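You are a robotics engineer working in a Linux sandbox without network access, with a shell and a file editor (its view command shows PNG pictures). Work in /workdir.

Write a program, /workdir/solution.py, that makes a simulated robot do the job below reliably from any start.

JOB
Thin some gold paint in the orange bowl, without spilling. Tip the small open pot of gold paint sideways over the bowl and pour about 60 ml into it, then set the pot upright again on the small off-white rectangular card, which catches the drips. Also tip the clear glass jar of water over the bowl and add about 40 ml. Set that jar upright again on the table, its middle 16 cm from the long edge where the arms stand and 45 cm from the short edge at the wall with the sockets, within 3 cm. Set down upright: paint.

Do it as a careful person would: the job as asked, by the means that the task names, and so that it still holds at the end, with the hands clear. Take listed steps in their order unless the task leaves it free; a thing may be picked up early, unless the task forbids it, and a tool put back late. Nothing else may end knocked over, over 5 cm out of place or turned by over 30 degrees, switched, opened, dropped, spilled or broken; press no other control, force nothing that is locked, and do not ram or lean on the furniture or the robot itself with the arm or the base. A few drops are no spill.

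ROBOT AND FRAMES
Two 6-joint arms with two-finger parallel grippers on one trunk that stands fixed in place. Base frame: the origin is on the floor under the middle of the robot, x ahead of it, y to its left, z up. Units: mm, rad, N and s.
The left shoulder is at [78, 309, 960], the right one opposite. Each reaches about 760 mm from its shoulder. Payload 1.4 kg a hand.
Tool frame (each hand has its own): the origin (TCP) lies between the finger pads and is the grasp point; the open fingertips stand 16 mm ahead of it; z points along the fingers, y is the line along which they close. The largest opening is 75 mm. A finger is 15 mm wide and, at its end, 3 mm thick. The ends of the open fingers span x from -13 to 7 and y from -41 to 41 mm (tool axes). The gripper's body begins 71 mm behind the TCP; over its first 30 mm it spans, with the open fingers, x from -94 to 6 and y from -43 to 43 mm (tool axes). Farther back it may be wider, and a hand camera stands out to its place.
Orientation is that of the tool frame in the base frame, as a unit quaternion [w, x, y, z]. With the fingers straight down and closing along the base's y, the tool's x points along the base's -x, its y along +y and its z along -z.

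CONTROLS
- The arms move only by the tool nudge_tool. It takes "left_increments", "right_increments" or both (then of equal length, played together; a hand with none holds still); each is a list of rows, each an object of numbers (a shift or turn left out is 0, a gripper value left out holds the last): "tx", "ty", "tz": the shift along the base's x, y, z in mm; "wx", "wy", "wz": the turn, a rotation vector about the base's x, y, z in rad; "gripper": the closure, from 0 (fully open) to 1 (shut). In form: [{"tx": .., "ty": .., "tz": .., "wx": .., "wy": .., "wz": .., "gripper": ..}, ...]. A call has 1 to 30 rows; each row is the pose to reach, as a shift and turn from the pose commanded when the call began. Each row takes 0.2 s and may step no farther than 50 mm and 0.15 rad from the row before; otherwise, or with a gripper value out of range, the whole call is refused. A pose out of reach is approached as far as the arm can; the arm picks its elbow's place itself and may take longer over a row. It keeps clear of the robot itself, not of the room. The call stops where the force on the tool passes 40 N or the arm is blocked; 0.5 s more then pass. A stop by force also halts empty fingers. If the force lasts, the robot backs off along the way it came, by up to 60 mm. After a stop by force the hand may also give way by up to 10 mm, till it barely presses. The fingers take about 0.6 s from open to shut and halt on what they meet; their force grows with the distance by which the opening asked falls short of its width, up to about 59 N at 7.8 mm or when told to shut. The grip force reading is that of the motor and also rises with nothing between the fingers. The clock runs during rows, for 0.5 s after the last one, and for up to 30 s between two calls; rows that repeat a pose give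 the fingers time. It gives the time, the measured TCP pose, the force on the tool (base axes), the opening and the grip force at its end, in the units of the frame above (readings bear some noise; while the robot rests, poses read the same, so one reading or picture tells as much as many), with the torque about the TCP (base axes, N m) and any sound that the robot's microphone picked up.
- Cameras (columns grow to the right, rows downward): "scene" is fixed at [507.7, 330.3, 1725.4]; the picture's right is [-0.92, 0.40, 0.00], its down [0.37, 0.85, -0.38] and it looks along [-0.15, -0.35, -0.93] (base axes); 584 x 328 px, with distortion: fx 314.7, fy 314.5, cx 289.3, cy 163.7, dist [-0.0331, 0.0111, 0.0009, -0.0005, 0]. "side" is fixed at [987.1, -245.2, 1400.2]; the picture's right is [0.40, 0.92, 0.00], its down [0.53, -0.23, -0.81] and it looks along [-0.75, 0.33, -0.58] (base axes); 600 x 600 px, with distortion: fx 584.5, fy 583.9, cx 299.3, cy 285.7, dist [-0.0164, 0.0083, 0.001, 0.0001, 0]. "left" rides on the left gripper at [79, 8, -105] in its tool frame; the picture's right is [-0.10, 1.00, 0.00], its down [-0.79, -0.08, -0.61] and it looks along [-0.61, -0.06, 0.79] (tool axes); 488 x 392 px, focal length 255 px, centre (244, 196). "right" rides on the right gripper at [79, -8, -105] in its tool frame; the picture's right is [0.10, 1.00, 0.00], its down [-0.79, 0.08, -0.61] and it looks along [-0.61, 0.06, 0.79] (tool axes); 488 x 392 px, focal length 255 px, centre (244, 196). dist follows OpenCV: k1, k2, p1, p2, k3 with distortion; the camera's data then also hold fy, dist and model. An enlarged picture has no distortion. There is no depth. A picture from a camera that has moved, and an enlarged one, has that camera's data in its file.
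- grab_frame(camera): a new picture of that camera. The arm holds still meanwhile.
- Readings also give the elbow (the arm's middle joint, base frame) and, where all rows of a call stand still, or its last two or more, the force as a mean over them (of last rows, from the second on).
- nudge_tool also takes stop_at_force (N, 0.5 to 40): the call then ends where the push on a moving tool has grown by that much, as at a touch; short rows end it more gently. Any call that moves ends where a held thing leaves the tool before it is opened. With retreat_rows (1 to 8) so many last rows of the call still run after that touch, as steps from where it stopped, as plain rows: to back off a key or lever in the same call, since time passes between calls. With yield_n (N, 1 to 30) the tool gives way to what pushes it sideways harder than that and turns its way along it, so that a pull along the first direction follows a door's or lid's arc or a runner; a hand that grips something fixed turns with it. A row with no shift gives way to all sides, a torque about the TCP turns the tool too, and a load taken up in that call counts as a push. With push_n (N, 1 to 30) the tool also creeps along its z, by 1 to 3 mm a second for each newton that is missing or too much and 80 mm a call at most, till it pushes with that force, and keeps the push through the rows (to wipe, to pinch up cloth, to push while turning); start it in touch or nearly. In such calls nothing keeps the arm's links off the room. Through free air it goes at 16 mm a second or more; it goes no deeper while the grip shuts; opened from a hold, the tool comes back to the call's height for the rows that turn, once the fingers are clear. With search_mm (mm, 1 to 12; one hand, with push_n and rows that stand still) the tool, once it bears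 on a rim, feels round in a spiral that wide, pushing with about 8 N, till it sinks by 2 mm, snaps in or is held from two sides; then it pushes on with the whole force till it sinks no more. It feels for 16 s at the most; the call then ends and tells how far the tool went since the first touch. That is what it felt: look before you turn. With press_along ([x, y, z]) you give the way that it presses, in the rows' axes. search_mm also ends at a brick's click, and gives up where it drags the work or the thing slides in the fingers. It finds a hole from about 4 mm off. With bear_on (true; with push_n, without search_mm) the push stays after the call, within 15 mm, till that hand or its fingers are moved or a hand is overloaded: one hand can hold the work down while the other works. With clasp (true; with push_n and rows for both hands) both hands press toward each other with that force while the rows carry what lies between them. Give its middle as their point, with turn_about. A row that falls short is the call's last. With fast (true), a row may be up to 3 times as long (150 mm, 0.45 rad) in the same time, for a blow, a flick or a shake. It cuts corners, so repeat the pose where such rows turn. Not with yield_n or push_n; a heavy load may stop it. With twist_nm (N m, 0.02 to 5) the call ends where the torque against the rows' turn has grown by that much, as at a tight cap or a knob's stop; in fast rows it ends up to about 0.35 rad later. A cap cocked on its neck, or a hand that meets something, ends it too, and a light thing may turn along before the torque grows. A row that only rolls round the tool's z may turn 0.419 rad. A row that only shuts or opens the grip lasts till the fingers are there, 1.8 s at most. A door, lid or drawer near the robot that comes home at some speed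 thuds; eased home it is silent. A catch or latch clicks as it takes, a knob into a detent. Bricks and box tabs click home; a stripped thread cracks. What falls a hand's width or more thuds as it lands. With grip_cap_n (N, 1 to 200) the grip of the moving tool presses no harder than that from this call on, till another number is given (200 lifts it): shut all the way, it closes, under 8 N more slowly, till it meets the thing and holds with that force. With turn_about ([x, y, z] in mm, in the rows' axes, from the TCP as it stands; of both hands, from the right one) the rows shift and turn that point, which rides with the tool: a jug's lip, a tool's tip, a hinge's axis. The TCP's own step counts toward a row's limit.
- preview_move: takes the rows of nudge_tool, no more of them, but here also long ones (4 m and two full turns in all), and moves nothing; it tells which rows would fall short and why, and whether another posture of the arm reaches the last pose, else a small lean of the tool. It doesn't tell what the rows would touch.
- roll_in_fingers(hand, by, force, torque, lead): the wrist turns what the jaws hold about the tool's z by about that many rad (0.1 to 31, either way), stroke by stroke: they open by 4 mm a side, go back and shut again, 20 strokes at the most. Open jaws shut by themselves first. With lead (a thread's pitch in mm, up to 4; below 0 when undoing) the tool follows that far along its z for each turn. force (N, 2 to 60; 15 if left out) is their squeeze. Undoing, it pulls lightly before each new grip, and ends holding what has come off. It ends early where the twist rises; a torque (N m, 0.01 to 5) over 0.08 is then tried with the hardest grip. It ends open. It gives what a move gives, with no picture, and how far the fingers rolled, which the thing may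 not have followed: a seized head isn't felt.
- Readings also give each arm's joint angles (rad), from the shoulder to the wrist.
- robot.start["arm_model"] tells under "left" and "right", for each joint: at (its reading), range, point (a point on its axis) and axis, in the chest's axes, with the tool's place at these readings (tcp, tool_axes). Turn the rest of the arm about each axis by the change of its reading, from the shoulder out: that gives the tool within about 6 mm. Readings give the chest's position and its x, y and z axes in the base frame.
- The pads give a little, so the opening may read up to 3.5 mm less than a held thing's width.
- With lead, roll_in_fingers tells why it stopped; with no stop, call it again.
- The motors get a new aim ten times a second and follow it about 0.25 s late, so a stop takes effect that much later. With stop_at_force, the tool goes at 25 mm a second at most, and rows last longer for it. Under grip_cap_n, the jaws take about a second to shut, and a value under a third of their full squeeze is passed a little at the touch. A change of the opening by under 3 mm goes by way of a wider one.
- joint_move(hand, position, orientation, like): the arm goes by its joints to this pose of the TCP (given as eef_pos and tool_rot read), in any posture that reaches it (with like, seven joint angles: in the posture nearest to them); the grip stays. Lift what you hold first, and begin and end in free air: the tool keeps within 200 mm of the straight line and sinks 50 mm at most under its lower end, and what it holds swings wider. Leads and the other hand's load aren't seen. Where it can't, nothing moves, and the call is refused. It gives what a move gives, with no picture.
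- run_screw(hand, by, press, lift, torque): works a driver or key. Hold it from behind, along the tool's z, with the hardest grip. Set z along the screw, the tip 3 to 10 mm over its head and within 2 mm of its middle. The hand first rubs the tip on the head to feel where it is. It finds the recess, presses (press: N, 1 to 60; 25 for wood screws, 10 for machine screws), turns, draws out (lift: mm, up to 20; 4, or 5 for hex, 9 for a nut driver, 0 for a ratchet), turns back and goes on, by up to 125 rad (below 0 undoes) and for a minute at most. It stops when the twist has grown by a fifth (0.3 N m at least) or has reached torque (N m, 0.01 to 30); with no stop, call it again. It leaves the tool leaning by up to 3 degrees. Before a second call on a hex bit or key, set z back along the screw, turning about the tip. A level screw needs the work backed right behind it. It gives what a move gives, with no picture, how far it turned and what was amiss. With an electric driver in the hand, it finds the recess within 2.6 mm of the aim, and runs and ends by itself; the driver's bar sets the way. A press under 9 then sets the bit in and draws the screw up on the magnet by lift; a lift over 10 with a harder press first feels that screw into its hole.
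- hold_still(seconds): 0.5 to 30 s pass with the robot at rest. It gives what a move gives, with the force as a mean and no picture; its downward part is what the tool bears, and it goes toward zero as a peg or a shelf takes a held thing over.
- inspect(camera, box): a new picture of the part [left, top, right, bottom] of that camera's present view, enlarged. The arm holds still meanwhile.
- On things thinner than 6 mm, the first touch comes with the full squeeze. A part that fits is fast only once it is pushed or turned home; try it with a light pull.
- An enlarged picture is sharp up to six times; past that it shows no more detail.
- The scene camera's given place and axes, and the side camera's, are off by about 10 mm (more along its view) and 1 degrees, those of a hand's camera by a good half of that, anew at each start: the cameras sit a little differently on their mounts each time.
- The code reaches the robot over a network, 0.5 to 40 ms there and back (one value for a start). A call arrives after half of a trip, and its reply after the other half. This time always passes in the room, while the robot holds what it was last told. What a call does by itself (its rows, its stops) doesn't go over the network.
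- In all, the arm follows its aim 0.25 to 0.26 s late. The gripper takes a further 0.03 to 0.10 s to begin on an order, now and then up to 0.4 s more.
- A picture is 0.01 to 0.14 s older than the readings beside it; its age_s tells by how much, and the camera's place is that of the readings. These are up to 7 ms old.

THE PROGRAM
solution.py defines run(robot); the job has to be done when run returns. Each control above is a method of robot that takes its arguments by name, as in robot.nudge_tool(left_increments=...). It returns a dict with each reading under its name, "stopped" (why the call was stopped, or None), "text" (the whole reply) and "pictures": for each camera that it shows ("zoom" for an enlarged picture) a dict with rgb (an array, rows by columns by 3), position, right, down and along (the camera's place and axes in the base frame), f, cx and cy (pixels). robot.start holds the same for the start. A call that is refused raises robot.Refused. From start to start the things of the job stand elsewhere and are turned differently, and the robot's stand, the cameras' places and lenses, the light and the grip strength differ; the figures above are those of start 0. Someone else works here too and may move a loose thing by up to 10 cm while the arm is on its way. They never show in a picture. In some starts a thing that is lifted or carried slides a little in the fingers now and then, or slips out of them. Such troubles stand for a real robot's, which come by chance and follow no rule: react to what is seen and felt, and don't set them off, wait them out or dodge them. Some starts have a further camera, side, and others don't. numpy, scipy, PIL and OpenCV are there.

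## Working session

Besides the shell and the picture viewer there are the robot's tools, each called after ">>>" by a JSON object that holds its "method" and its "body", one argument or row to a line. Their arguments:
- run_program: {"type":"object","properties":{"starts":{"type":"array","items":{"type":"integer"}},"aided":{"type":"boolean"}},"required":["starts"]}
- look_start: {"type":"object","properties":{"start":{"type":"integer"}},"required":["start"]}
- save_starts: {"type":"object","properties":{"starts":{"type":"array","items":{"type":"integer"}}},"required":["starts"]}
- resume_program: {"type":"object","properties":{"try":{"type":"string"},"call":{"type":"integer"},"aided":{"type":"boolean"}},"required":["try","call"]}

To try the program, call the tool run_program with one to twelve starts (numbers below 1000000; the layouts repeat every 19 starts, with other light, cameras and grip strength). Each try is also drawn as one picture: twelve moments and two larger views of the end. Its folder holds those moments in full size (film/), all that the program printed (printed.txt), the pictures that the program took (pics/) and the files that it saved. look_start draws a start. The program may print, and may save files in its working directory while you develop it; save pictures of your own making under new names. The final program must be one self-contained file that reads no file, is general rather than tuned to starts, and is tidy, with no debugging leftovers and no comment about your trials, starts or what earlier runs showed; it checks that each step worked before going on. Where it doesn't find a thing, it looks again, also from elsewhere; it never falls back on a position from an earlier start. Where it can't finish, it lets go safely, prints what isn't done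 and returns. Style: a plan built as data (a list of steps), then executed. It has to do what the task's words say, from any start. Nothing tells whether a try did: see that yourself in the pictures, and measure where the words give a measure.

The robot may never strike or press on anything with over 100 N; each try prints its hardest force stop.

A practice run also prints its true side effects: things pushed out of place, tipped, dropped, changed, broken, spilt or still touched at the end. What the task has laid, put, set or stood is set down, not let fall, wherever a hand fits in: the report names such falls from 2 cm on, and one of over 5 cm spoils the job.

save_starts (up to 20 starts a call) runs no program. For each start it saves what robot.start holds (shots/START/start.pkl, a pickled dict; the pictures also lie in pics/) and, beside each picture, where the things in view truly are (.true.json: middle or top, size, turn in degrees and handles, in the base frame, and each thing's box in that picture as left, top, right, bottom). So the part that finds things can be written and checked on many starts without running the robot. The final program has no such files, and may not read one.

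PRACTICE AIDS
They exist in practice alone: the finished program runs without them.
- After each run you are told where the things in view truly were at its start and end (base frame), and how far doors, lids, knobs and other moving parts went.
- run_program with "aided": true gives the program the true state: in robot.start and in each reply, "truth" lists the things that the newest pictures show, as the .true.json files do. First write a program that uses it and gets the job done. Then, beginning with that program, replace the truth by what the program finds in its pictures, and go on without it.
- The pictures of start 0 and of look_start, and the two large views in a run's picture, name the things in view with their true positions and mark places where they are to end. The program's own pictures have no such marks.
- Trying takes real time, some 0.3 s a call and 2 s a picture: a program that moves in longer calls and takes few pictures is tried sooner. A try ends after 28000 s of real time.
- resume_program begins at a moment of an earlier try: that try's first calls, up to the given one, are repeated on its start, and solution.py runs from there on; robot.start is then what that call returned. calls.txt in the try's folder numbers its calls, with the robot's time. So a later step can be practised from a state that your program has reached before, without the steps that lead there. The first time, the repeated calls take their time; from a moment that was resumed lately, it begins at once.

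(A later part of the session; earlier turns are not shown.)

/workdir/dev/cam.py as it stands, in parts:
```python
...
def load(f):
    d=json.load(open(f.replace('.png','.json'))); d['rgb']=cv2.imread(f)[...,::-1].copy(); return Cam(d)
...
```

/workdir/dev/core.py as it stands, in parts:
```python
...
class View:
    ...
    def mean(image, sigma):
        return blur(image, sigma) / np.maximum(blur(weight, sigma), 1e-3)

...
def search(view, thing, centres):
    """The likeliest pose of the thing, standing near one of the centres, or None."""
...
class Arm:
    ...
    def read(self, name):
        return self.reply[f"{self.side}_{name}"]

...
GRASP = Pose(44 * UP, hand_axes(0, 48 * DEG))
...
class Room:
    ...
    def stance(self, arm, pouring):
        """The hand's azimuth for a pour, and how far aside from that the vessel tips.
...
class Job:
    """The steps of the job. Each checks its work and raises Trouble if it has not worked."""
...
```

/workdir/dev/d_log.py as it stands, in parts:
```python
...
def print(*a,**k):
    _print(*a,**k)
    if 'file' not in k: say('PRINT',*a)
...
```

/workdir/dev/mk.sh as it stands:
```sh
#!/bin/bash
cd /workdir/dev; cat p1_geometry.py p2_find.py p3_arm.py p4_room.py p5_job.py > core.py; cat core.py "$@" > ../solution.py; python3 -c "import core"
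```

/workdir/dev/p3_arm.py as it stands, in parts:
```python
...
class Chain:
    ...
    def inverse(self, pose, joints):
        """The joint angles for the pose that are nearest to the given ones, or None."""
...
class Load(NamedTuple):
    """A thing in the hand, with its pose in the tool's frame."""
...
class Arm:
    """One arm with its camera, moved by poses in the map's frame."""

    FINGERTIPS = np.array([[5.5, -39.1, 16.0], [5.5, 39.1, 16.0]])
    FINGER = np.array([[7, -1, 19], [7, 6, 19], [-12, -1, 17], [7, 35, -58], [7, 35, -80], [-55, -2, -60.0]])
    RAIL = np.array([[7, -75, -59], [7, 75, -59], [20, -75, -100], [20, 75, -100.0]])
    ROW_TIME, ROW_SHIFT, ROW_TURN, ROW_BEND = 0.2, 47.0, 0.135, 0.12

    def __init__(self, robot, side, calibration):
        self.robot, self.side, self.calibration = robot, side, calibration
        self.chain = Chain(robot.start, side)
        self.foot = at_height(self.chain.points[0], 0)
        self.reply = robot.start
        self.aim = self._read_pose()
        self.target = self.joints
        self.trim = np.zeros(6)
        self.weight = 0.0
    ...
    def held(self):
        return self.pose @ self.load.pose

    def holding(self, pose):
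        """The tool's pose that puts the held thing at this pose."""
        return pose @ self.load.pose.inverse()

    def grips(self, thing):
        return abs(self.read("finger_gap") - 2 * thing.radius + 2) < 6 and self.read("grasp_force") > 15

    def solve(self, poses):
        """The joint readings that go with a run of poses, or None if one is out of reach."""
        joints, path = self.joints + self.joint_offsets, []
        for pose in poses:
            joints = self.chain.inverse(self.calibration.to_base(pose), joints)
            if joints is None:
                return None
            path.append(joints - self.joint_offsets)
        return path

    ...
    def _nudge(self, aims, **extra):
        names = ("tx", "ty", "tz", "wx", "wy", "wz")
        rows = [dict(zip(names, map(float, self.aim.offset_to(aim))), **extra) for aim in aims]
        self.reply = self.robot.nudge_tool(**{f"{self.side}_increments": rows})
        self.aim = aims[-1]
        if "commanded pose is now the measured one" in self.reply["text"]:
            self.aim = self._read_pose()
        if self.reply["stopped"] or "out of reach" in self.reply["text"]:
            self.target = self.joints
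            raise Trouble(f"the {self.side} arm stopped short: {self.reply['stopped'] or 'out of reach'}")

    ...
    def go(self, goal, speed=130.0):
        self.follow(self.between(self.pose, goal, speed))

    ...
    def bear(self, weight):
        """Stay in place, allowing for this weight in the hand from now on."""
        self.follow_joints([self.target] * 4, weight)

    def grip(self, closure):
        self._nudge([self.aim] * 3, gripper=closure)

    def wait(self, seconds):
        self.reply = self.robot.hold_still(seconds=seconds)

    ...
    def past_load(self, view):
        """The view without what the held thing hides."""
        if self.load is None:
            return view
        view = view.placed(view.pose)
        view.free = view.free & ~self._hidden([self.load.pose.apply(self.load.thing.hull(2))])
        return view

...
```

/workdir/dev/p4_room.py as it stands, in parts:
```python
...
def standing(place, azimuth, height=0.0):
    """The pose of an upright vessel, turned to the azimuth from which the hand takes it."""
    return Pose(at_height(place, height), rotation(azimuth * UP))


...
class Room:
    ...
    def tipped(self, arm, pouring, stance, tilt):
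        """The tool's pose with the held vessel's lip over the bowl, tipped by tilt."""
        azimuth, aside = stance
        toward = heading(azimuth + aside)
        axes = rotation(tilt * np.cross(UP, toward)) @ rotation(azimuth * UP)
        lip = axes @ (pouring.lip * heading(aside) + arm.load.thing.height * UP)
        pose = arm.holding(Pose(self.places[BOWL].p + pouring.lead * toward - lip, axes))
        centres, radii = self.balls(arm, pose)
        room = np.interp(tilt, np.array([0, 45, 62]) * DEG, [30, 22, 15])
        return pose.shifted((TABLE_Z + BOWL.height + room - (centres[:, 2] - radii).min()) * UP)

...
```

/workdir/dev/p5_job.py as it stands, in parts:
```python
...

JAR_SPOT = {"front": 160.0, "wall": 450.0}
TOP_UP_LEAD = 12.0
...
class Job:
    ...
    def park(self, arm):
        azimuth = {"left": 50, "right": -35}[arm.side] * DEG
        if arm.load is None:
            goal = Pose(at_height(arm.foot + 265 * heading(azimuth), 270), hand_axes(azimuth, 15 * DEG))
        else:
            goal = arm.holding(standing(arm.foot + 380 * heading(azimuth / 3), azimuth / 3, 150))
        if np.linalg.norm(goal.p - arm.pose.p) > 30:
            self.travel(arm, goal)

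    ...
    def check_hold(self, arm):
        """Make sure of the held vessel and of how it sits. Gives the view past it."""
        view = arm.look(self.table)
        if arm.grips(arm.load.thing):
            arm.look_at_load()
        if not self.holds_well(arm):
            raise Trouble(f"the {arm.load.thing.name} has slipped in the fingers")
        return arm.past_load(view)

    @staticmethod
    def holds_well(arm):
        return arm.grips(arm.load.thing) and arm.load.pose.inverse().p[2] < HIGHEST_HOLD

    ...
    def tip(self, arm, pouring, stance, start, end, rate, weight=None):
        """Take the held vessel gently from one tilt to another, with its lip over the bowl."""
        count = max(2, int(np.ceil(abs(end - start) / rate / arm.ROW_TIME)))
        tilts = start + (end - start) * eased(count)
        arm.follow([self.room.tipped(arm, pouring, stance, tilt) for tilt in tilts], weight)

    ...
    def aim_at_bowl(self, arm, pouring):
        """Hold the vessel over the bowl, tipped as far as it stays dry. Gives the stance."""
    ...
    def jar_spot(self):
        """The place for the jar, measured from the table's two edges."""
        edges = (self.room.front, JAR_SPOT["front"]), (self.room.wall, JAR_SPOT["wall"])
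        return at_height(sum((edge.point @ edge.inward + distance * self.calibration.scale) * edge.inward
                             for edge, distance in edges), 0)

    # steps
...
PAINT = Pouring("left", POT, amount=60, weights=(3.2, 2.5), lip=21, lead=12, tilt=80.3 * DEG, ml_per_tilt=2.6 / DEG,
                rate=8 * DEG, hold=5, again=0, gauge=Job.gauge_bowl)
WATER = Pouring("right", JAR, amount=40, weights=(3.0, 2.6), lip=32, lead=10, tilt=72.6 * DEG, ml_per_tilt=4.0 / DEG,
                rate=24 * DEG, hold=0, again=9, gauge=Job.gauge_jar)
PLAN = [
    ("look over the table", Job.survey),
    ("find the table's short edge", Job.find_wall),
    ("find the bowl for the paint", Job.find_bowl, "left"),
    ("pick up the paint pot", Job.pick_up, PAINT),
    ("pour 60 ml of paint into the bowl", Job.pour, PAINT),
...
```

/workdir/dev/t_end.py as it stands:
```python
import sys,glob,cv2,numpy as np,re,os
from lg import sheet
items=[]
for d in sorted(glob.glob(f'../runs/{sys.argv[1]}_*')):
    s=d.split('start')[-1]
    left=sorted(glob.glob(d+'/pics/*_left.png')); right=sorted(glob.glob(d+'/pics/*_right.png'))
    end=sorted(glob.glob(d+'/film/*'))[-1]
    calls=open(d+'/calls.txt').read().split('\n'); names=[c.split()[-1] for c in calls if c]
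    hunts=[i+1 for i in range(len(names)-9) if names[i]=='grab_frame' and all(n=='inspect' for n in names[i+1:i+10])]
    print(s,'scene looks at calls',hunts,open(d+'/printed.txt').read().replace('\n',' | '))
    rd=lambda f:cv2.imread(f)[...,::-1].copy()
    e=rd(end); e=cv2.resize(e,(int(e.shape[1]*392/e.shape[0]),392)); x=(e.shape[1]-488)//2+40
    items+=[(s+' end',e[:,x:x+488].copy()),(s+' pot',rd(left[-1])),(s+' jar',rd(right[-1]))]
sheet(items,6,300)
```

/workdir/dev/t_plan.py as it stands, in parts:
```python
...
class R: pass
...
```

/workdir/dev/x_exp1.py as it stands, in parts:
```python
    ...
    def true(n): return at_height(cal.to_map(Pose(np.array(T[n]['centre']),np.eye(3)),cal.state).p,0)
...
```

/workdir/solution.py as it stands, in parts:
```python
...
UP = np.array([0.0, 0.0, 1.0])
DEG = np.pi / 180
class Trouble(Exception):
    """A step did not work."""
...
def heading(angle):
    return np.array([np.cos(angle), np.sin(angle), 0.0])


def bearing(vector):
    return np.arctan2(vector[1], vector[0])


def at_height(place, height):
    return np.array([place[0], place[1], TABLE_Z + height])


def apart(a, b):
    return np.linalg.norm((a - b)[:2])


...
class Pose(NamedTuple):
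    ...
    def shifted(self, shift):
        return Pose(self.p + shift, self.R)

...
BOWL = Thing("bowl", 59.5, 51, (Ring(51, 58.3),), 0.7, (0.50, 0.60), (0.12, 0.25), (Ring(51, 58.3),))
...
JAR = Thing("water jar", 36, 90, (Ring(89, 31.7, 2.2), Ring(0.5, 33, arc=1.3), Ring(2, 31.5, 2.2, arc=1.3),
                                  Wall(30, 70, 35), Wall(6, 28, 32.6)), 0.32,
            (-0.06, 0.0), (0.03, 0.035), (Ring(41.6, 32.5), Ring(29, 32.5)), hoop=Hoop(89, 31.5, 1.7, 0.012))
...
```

View /workdir/m.png

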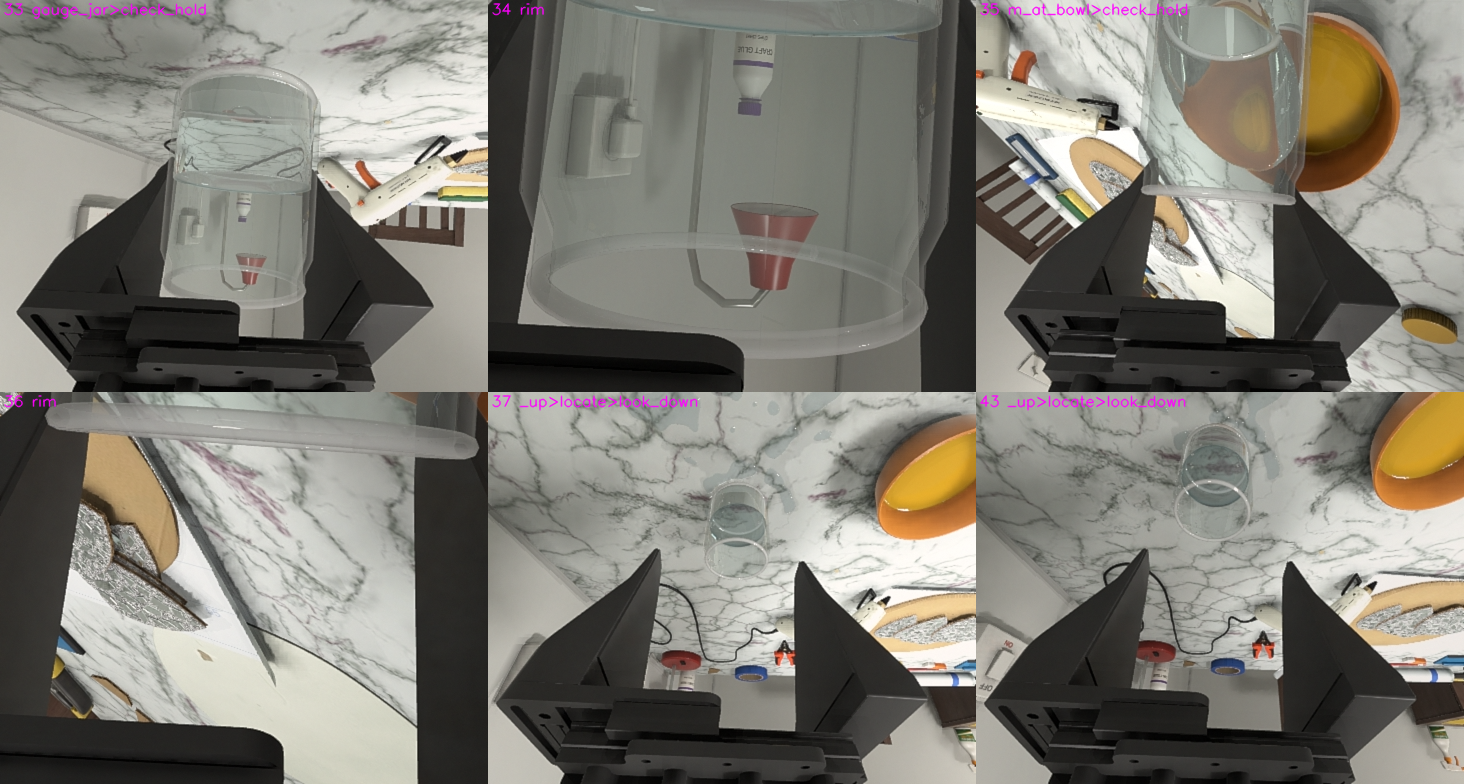

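```bash
cd /workdir/runs; python3 - <<'E'
import glob,re,collections,numpy as np
G=[]
for f in sorted(glob.glob('*/log.txt')):
    if int(f[:3])<11: continue
    for l in open(f):
        m=re.search(r'gap ([\d.]+) ves',l)
        if m: G.append(float(m[1]))
G=np.array(G); print(np.sort(G[G<62])[[0,1,2,3,-3,-2,-1]],np.sort(G[G>62])[[0,1,2,3,-3,-2,-1]])
W=collections.defaultdict(list)
for f in sorted(glob.glob('*/printed.txt')):
    if int(f[:3])<40: continue
    m=re.findall(r'about (\d+) ml poured from the water',open(f).read())
    if m: W[int(f.split('start')[1].split('/')[0])%19].append(int(m[-1]))
for k in sorted(W): print(k,W[k])
a=np.array(sum(W.values(),[])); print(len(a),a.mean(),np.median(a),a.std())
E
for f in 054*/calls.txt; do echo $f $(wc -l <$f); done | tr '\n' ' '; cd ../dev; python3 t_end.py 054 | cut -c1-60; cat x_moved2.py
```

```text
[57.  57.  57.  57.1 59.5 59.5 59.5] [64.8 69.1 69.1 69.2 71.3 71.3 71.5]
0 [46, 41, 42]
1 [43, 42]
2 [39, 43]
3 [46, 39, 42]
4 [40, 41]
5 [39, 37]
6 [45, 37, 43]
7 [38, 38]
8 [50, 41]
9 [40, 40, 41]
10 [41, 58, 46]
11 [43, 46, 45]
12 [42, 41, 46, 41]
13 [46, 38, 39, 43]
14 [40, 41, 41]
15 [44, 41]
16 [46, 46, 46]
17 [44, 46]
18 [48, 44, 44]
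51 42.72549019607843 42.0 3.6733189105400763
054_start194/calls.txt 111 054_start195/calls.txt 122 054_start196/calls.txt 111 054_start197/calls.txt 111 054_start198/calls.txt 110 054_start199/calls.txt 125 054_start200/calls.txt 111 054_start201/calls.txt 111 054_start202/calls.txt 110 054_start203/calls.txt 125 194 scene looks at calls [3] The level shows about 50 ml pou
195 scene looks at calls [3] The level shows about 58 ml pou
196 scene looks at calls [3] The level shows about 53 ml pou
197 scene looks at calls [3] The level shows about 60 ml pou
198 scene looks at calls [3] The level shows about 62 ml pou
199 scene looks at calls [3, 59] The level shows about 50 ml
200 scene looks at calls [3] The level shows about 64 ml pou
201 scene looks at calls [3] The level shows about 64 ml pou
202 scene looks at calls [3] The level shows about 54 ml pou
203 scene looks at calls [3, 59] The level shows about 59 ml
def shove(j,thing,lo=25):
    rng=np.random.default_rng()
    for _ in range(200):
        d=rng.uniform(lo,100)*heading(rng.uniform(0,6.28)); p=j.room.places[thing].p+d
        if all(apart(p,q.p)>t.radius+thing.radius+10 for t,q in j.room.places.items() if t is not thing) and 50<(p-j.room.front.point)@j.room.front.inward<230: break
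    j.room.places[thing]=j.room.places[thing].shifted(d); say('PRINT shoved belief of',thing.name,d)
PLAN.insert(9,("shove bowl",lambda j:shove(j,BOWL,60)))
PLAN.insert(5,("shove card",lambda j:shove(j,CARD)))
```

View /workdir/m.png

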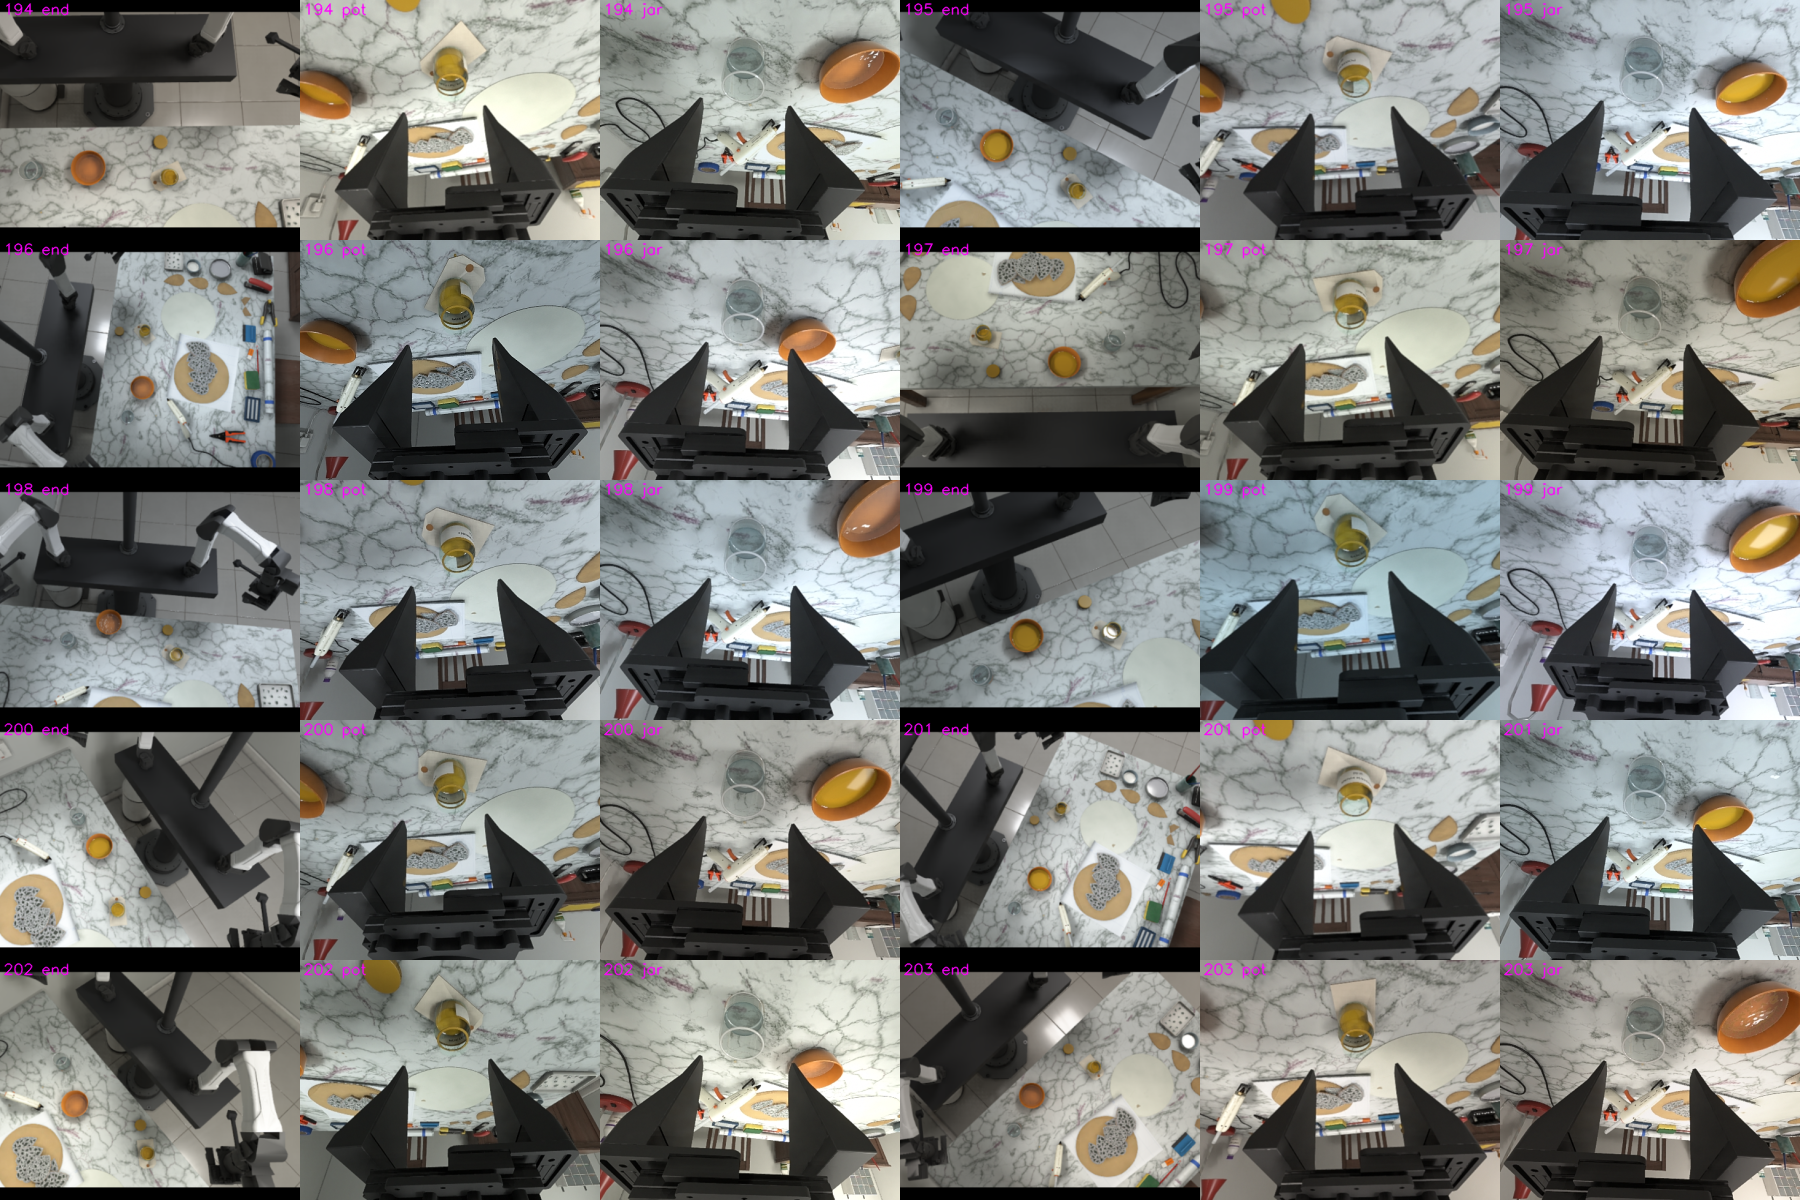

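```bash
cd /workdir/dev; python3 - <<'E'
def sub(f,a,b):
    s=open(f).read(); assert s.count(a)==1,(f,a,s.count(a)); open(f,'w').write(s.replace(a,b))
sub('p3_arm.py','''    def grips(self, thing):
        return abs(self.read("finger_gap") - 2 * thing.radius + 2) < 6 and self.read("grasp_force") > 15
''','''    def grips(self, thing):
        """Whether the fingers are shut on the thing's body."""
        return abs(self.read("finger_gap") - 2 * thing.radius + 2) < 2.8 and self.read("grasp_force") > 15

    def _feel(self, reply):
        """Take in new readings. If the fingers have closed further, the held vessel has slid down to its neck."""
        self.reply = reply
        if self.load is not None and not self.grips(self.load.thing):
            vessel, pose = self.load
            drop = max(vessel.height - self.NECK_DEPTH - pose.inverse().p[2], 0)
            self.load = Load(vessel, pose.shifted(-drop * pose.R[:, 2]))
''')
sub('p3_arm.py','''    ROW_TIME, ROW_SHIFT, ROW_TURN, ROW_BEND = 0.2, 47.0, 0.135, 0.12
''','''    ROW_TIME, ROW_SHIFT, ROW_TURN, ROW_BEND = 0.2, 47.0, 0.135, 0.12
    NECK_DEPTH = 9.0
''')
sub('p3_arm.py','self.reply = self.robot.nudge_tool(**{f"{self.side}_increments": rows})','self._feel(self.robot.nudge_tool(**{f"{self.side}_increments": rows}))')
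sub('p3_arm.py','self.reply = self.robot.hold_still(seconds=seconds)','self._feel(self.robot.hold_still(seconds=seconds))')
sub('p4_room.py','[30, 22, 15]','[54, 22, 15]')
sub('p5_job.py','azimuth / 3, 150))','azimuth / 3, 110))')
sub('p5_job.py','''        if not self.holds_well(arm):
            raise Trouble(f"the {arm.load.thing.name} has slipped in the fingers")
        return arm.past_load(view)
''','''        self.check_grip(arm)
        return arm.past_load(view)

    def check_grip(self, arm):
        if not self.holds_well(arm):
            raise Trouble(f"the {arm.load.thing.name} has slipped in the fingers")
''')
sub('p5_job.py','''with its lip over the bowl."""
        count =''','''with its lip over the bowl."""
        self.check_grip(arm)
        count =''')
sub('p5_job.py','''        """The place for the jar, measured from the table's two edges."""
        edges = (self.room.front, JAR_SPOT["front"]), (self.room.wall, JAR_SPOT["wall"])
        return at_height(sum((edge.point @ edge.inward + distance * self.calibration.scale) * edge.inward
                             for edge, distance in edges), 0)
''','''        """The place for the jar, measured from the table's two edges. It gives way a little to a bowl too near it."""
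        edges = (self.room.front, JAR_SPOT["front"]), (self.room.wall, JAR_SPOT["wall"])
        spot = at_height(sum((edge.point @ edge.inward + distance * self.calibration.scale) * edge.inward
                             for edge, distance in edges), 0)
        if BOWL in self.room.places:
            bowl = self.room.places[BOWL].p
            lack = BOWL.radius + JAR.radius + 10 - apart(spot, bowl)
            spot += np.clip(lack, 0, JAR_SPOT["play"]) * heading(bearing(spot - bowl))
        return spot
''')
sub('p5_job.py','"wall": 450.0}','"wall": 450.0, "play": 20.0}')
sub('p5_job.py','tilt=72.6 * DEG','tilt=72.1 * DEG')
E
cat > x_neck.py <<'E'

def by_neck(job,pouring,up):
    arm=job.arms[pouring.side]
    if pouring.vessel in CUR: return
    CUR[pouring.vessel]=1
    top=arm.pose; place,az=arm.held.p,bearing(arm.held.R[:,0]); load=arm.load
    arm.go(arm.holding(standing(place,az,0)),speed=40); arm.bear(0.0); arm.load=None; arm.grip(0.0)
    arm.go(arm.pose.shifted(up*UP),speed=30); arm.grip(1.0); arm.bear(pouring.weights[0]); arm.go(top,speed=50); arm.load=load
    print('held by the neck, gap',arm.read('finger_gap'))
    job.aim_at_bowl(arm,pouring)
PLAN.insert(9,('neck',by_neck,WATER,41)); PLAN.insert(4,('neck',by_neck,PAINT,31))
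E
./mk.sh; awk 'length>120{print FILENAME": "FNR": "length}' ../solution.py; cat t_plan.py; cat t_st3.py | head -40
```

```text
from lg import *
import json,time,sys
np.set_printoptions(precision=0,suppress=True,linewidth=200)
N={'poster paint jar':POT,'bead bowl':BOWL,'cardboard gift tag':CARD,'rinsing jar':JAR}
class R: pass
def put(a,pose):
    q=a.solve([pose]); assert q is not None
    full=np.zeros(7); full[Chain.JOINTS]=q[0]; a.reply=dict(a.reply); a.reply[a.side+'_joint angles']=full; p=a.chain.forward(q[0]); a.reply[a.side+'_eef_pos']=p.p; x,y,z,w=Rotation.from_matrix(p.R).as_quat(); a.reply[a.side+'_tool_rot']=[w,x,y,z]
def fake(self,poses,weight=None):
    path=self.solve(poses); assert path is not None,'path'
    P=[self.pose]+list(poses); st=np.array([a.offset_to(b) for a,b in zip(P,P[1:])]); assert np.linalg.norm(st[:,:3],axis=1).max()<47 and np.linalg.norm(st[:,3:],axis=1).max()<0.14,('step',np.linalg.norm(st[:,:3],axis=1).max(),np.linalg.norm(st[:,3:],axis=1).max())
    for p in poses[::3]+poses[-1:]: put(self,p)
    self.rows=getattr(self,'rows',0)+len(poses)
Arm.follow=fake
rng=np.random.default_rng(int(sys.argv[1])); move=float(sys.argv[2])
for i in range(19):
    r=R(); r.start=pickle.load(open(f'../shots/{i}/start.pkl','rb')); T={}
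    for f in ('scene','side','left','right'):
        try: T.update({t['name']:t for t in json.load(open(f'../shots/{i}/pics/000_{f}.true.json'))['things']})
        except FileNotFoundError: pass
    j=Job(r); room=j.room; tab=np.array(T['craft table front']['top']); room.front=Edge(tab-[125,0,0],heading(0)); room.wall=Edge(tab-[0,750,0],heading(np.pi/2))
    room.places={th:standing(T[n]['centre'],0) for n,th in N.items()}; note=''
    if move:
        th=list(N.values())[rng.integers(4)]
        for k in range(99):
            p=room.places[th].p+rng.uniform(50,move)*heading(rng.uniform(0,7))
            if p[0]>tab[0]-125+th.radius*0.9 and all(apart(p,o.p)>t.radius+th.radius+20 for t,o in room.places.items() if t is not th): room.places[th]=standing(p,0); note=f'{th.name} {p[:2]}'; break
    out=[]; t0=time.time()
    try:
        for a in j.arms.values(): j.park(a)
        for po in (PAINT,WATER):
            a=j.arms[po.side]; v=po.vessel; P=room.places[v].p
            j.travel(a,room.overlook(a,room.places[BOWL].p)); j.travel(a,room.overlook(a,P))
            az=room.grasp_azimuth(a,v,P,GRASP); out.append(f'{v.name[:5]} g{(az-bearing(P-a.foot))/DEG:.0f}'); G=standing(P,az)@GRASP
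            j.travel(a,backed(G,75)); a.go(G); a.load=Load(v,GRASP.inverse()); a.go(G.shifted(80*UP)); del room.places[v]
            s=room.stance(a,po,po.tilt); out.append(f's{(s[0]-bearing(room.places[BOWL].p-a.foot))/DEG:.0f}/{s[1]/DEG:.0f}')
            j.travel(a,room.tipped(a,po,s,0)); j.tip(a,po,s,0,po.tilt,18*DEG); j.tip(a,po,s,po.tilt,0,25*DEG)
            P=room.places[CARD].p if po is PAINT else j.jar_spot(); az=room.grasp_azimuth(a,v,P,GRASP); out.append(f'p{(az-bearing(P-a.foot))/DEG:.0f}')
            if po is PAINT: j.travel(a,standing(P-65*heading(az),az,80)@GRASP)
            j.travel(a,standing(P,az,30)@GRASP); a.go(standing(P,az)@GRASP); a.load=None; room.places[v]=standing(P,0); a.go(backed(a.pose,75)); j.travel(a,room.overlook(a,P)); j.travel(a,room.overlook(a,room.places[BOWL].p)); j.park(a); out.append(f'rows {a.rows}')
    except (Trouble,AssertionError) as e:
        import traceback; out.append('FAIL '+repr(e)+str([f.name+':'+str(f.lineno) for f in traceback.extract_tb(e.__traceback__)]))
    print(i,f'{time.time()-t0:.0f}s',*out,note)
from t_st2 import *
np.set_printoptions(precision=0,suppress=True,linewidth=200)
for s,st0 in ((3,(36,54)),(16,(-36,-54)),(16,(36,54)),(18,(36,54))):
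    job=Job(R(pickle.load(open(f'../shots/{s}/start.pkl','rb'))))
    T={t['name']:np.array(t.get('centre',t.get('top')),float) for t in json.load(open(f'../shots/{s}/pics/000_scene.true.json'))['things']}
    room=job.room; room.places={BOWL:standing(T['bead bowl'],0)}; P=PAINT
    arm=job.arms['left']; arm.load=Load(P.vessel,GRASP.inverse()); rad=bearing(room.places[BOWL].p-arm.foot); st=(rad+st0[0]*DEG,st0[1]*DEG)
    print(s,st0,arm.chain.low/DEG,arm.chain.high/DEG)
    j=arm.joints
    for name,rows in (('there',[room.tipped(arm,P,st,p*P.tilt) for p in (0,.4,.55,.75,.9,1.08)]),('back',room.cut_off(arm,P,st,1.04*P.tilt))):
        for r in rows:
            k=arm.chain.inverse(r,j); print('  ',name,'%.0f'%((r@arm.load.pose).tilt/DEG),r.p,None if k is None else k/DEG); j=j if k is None else k
```

```bash
cd /workdir/dev; cat > t_st4.py <<'E'
import pickle,json,numpy as np,types
def mod(f):
    m=types.ModuleType('m'); exec(open(f).read(),m.__dict__); return m
class R: pass
A,B=mod('../dev_bak2/final_v3.py'),mod('core.py')
for s in range(19):
    T={}
    for f in ('scene','side','left','right'):
        try: T.update({t['name']:np.array(t.get('centre',t.get('top')),float) for t in json.load(open(f'../shots/{s}/pics/000_{f}.true.json'))['things']})
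        except FileNotFoundError: pass
    out=[]
    for m in (A,B):
        r=R(); r.start=pickle.load(open(f'../shots/{s}/start.pkl','rb')); job=m.Job(r); o=[]
        for P,extra in ((m.PAINT,0),(m.PAINT,25),(m.WATER,0)):
            arm=job.arms[P.side]; arm.load=m.Load(P.vessel,m.GRASP.inverse()); rad=m.bearing(T['bead bowl']-arm.foot)
            job.room.places={m.BOWL:m.standing(T['bead bowl']+extra*m.heading(rad),0)}
            try: st=job.room.stance(arm,P); o.append('%.0f/%.0f'%((st[0]-rad)/m.DEG,st[1]/m.DEG))
            except m.Trouble: o.append('FAIL')
        out.append(o)
    print(s,out[0],'same' if out[0]==out[1] else out[1],flush=True)
E
python3 t_st4.py; ./mk.sh d_log.py x_neck.py
```

```text
0 ['-24/-45', '-24/-45', '0/45'] same
1 ['36/45', '-36/-54', '-24/-45'] ['36/45', '36/54', '-24/-45']
2 ['-12/-45', '-24/-45', '12/45'] same
3 ['36/54', 'FAIL', '-12/-45'] ['-24/-63', 'FAIL', '-12/-45']
4 ['-36/-45', '36/45', '-12/-45'] same
5 ['-24/-45', '24/45', '12/45'] same
6 ['36/45', '-36/-45', '-12/-45'] same
7 ['-24/-45', '-24/-45', '12/45'] same
8 ['-12/-45', '-24/-45', '12/45'] same
9 ['-24/-45', '-36/-45', '12/45'] same
10 ['-24/-45', '-36/-45', '12/45'] same
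11 ['24/45', '-36/-45', '-12/-45'] same
12 ['24/45', '24/45', '-24/-45'] same
13 ['-24/-45', '-24/-45', '12/45'] same
14 ['-24/-45', '-24/-45', '-12/-45'] same
15 ['-36/-45', '-36/-54', '12/45'] same
16 ['-36/-54', '24/63', '-24/-45'] ['36/54', '24/63', '-24/-45']
17 ['24/45', '-24/-45', '-12/-45'] same
18 ['36/54', '12/72', '36/45'] ['24/63', '12/72', '36/45']
```

>>> {"method": "run_program", "body": {
  "starts": [200,193,198],
  "aided": true
}}

```text
start 200: the program ran to its end; ended at 321 s after 214 calls; force stops 0; side effects: none; picture: runs/056_start200/film.png
truly, at the start (base frame, mm): poster paint jar middle [490.0, 86.0, 793.0], turned -13.0 degrees; bead bowl middle [455.0, -57.0, 775.0], turned 94.0 degrees; cardboard gift tag middle [523.0, 226.0, 751.0], turned 65.0 degrees; rinsing jar middle [415.0, -302.0, 795.0], turned 11.0 degrees; craft table front top [445.0, 70.0, 750.0], turned -90.0 degrees; lid middle [380.0, 220.0, 757.0], turned -90.0 degrees
truly, at the end (base frame, mm): poster paint jar middle [521.0, 225.0, 795.0], turned 14.0 degrees; bead bowl middle [454.0, -60.0, 775.0], turned 97.0 degrees; cardboard gift tag middle [523.0, 226.0, 751.0], turned 65.0 degrees; rinsing jar middle [480.0, -237.0, 795.0], turned 8.0 degrees; craft table front top [445.0, 70.0, 750.0], turned -90.0 degrees; lid middle [380.0, 220.0, 757.0], turned -90.0 degrees; socket switch middle [652.0, -658.0, 920.0], turned to 0.0 degrees (shut 0.0, open 16.0)
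truly, parts that move: socket switch turns from 0 (shut) to 16 (open) degrees: 0 at the start, 0 to 0 on the way, 0 at the end; glue gun trigger turns from 0 (shut) to 16 (open) degrees: -0 at the start, -0 to -0 on the way, -0 at the end; glue gun stand turns from 0 (shut) to 135 (open) degrees: -0 at the start, -0 to -0 on the way, -0 at the end; glue gun switch slides from 0 (shut) to 9 (open) mm: -0 at the start, -0 to -0 on the way, -0 at the end
held by the neck, gap 57.8
Trouble in the step 'neck': the paint pot has slipped in the fingers.
Trouble in the step 'pour 60 ml of paint into the bowl': the left arm stopped short: stopped in row 8 (left hand): the held thing left the tool; the commanded pose is now the measured one.
The level shows about 66 ml poured from the paint pot.
held by the neck, gap 70.0
Trouble in the step 'neck': the water jar has slipped in the fingers.
The level shows about 42 ml poured from the water jar.
Done.

start 193: the program ran to its end; ended at 181 s after 129 calls; force stops 0; side effects: none; picture: runs/056_start193/film.png
truly, at the start (base frame, mm): poster paint jar middle [504.0, 88.0, 793.0], turned 29.0 degrees; bead bowl middle [514.0, -149.0, 775.0], turned 27.0 degrees; cardboard gift tag middle [543.0, 256.0, 751.0], turned 110.0 degrees; rinsing jar middle [382.0, -245.0, 795.0], turned -88.0 degrees; craft table front top [445.0, 20.0, 750.0], turned -90.0 degrees; lid middle [380.0, 170.0, 757.0], turned -90.0 degrees
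truly, at the end (base frame, mm): poster paint jar middle [506.0, 89.0, 793.0], turned 19.0 degrees; bead bowl middle [514.0, -149.0, 775.0], turned 27.0 degrees; cardboard gift tag middle [543.0, 256.0, 751.0], turned 110.0 degrees; rinsing jar middle [382.0, -245.0, 795.0], turned -88.0 degrees; craft table front top [445.0, 20.0, 750.0], turned -90.0 degrees
truly, parts that move: glue gun trigger turns from 0 (shut) to 16 (open) degrees: -0 at the start, -0 to -0 on the way, -0 at the end; glue gun stand turns from 0 (shut) to 135 (open) degrees: -0 at the start, -0 to -0 on the way, -0 at the end; socket switch turns from 0 (shut) to 16 (open) degrees: 0 at the start, 0 to 0 on the way, 0 at the end; glue gun switch slides from 0 (shut) to 9 (open) mm: -0 at the start, -0 to -0 on the way, -0 at the end
held by the neck, gap 43.4
Trouble in the step 'neck': the paint pot has slipped in the fingers.
Trouble in the step 'pour 60 ml of paint into the bowl': the left arm stopped short: stopped in row 8 (left hand): the held thing left the tool; the commanded pose is now the measured one.
Trouble in the step 'pour 60 ml of paint into the bowl': the left arm cannot reach a pose.
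Trouble in the step 'recover': the left arm cannot reach a pose.
Trouble in the step 'pour 60 ml of paint into the bowl': the left arm has no room.
Trouble in the step 'pour 60 ml of paint into the bowl': the left arm has no room.
Trouble in the step 'pour 60 ml of paint into the bowl': the left arm has no room.
Trouble in the step 'pour 60 ml of paint into the bowl': the left arm has no room.
Not done: pour 60 ml of paint into the bowl; set the paint pot on the card; take the left hand away; find the bowl for the water; pick up the water jar; neck; pour 40 ml of water into the bowl; set the water jar on its spot; take the right hand away.

start 198: the program ran to its end; ended at 267 s after 179 calls; force stops 0; side effects: none; picture: runs/056_start198/film.png
truly, at the start (base frame, mm): poster paint jar middle [471.0, 97.0, 793.0], turned -179.0 degrees; bead bowl middle [325.0, -58.0, 775.0], turned -77.0 degrees; cardboard gift tag middle [448.0, 259.0, 751.0], turned 61.0 degrees; rinsing jar middle [329.0, -213.0, 795.0], turned 155.0 degrees; craft table front top [395.0, 70.0, 750.0], turned -90.0 degrees; lid middle [330.0, 220.0, 757.0], turned -90.0 degrees; glue gun stand middle [643.0, -143.0, 766.0], turned to -0.0 degrees (shut 0.0, open 135.0); loaded glue stick middle [703.0, -237.0, 868.0], turned 124.0 degrees; glue gun middle [681.0, -204.0, 778.0], turned 124.0 degrees; plain cardboard petal middle [604.0, 575.0, 751.0], turned -76.0 degrees; glue gun trigger middle [689.0, -217.0, 794.0], turned to -0.0 degrees (shut 0.0, open 16.0)
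truly, at the end (base frame, mm): poster paint jar middle [449.0, 258.0, 795.0], turned -157.0 degrees; bead bowl middle [323.0, -63.0, 775.0], turned -71.0 degrees; cardboard gift tag middle [448.0, 259.0, 751.0], turned 61.0 degrees; rinsing jar middle [429.0, -234.0, 795.0], turned 116.0 degrees; craft table front top [395.0, 70.0, 750.0], turned -90.0 degrees; socket switch middle [602.0, -658.0, 920.0], turned to 0.0 degrees (shut 0.0, open 16.0); lid middle [330.0, 220.0, 757.0], turned -90.0 degrees
truly, parts that move: glue gun stand turns from 0 (shut) to 135 (open) degrees: -0 at the start, -0 to -0 on the way, -0 at the end; glue gun trigger turns from 0 (shut) to 16 (open) degrees: -0 at the start, -0 to -0 on the way, -0 at the end; socket switch turns from 0 (shut) to 16 (open) degrees: 0 at the start, 0 to 0 on the way, 0 at the end; glue gun switch slides from 0 (shut) to 9 (open) mm: -0 at the start, -0 to -0 on the way, -0 at the end
held by the neck, gap 44.0
Trouble in the step 'neck': the paint pot has slipped in the fingers.
The level shows about 57 ml poured from the paint pot.
held by the neck, gap 70.8
Trouble in the step 'neck': the water jar has slipped in the fingers.
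The level shows about 41 ml poured from the water jar.
Done.
```

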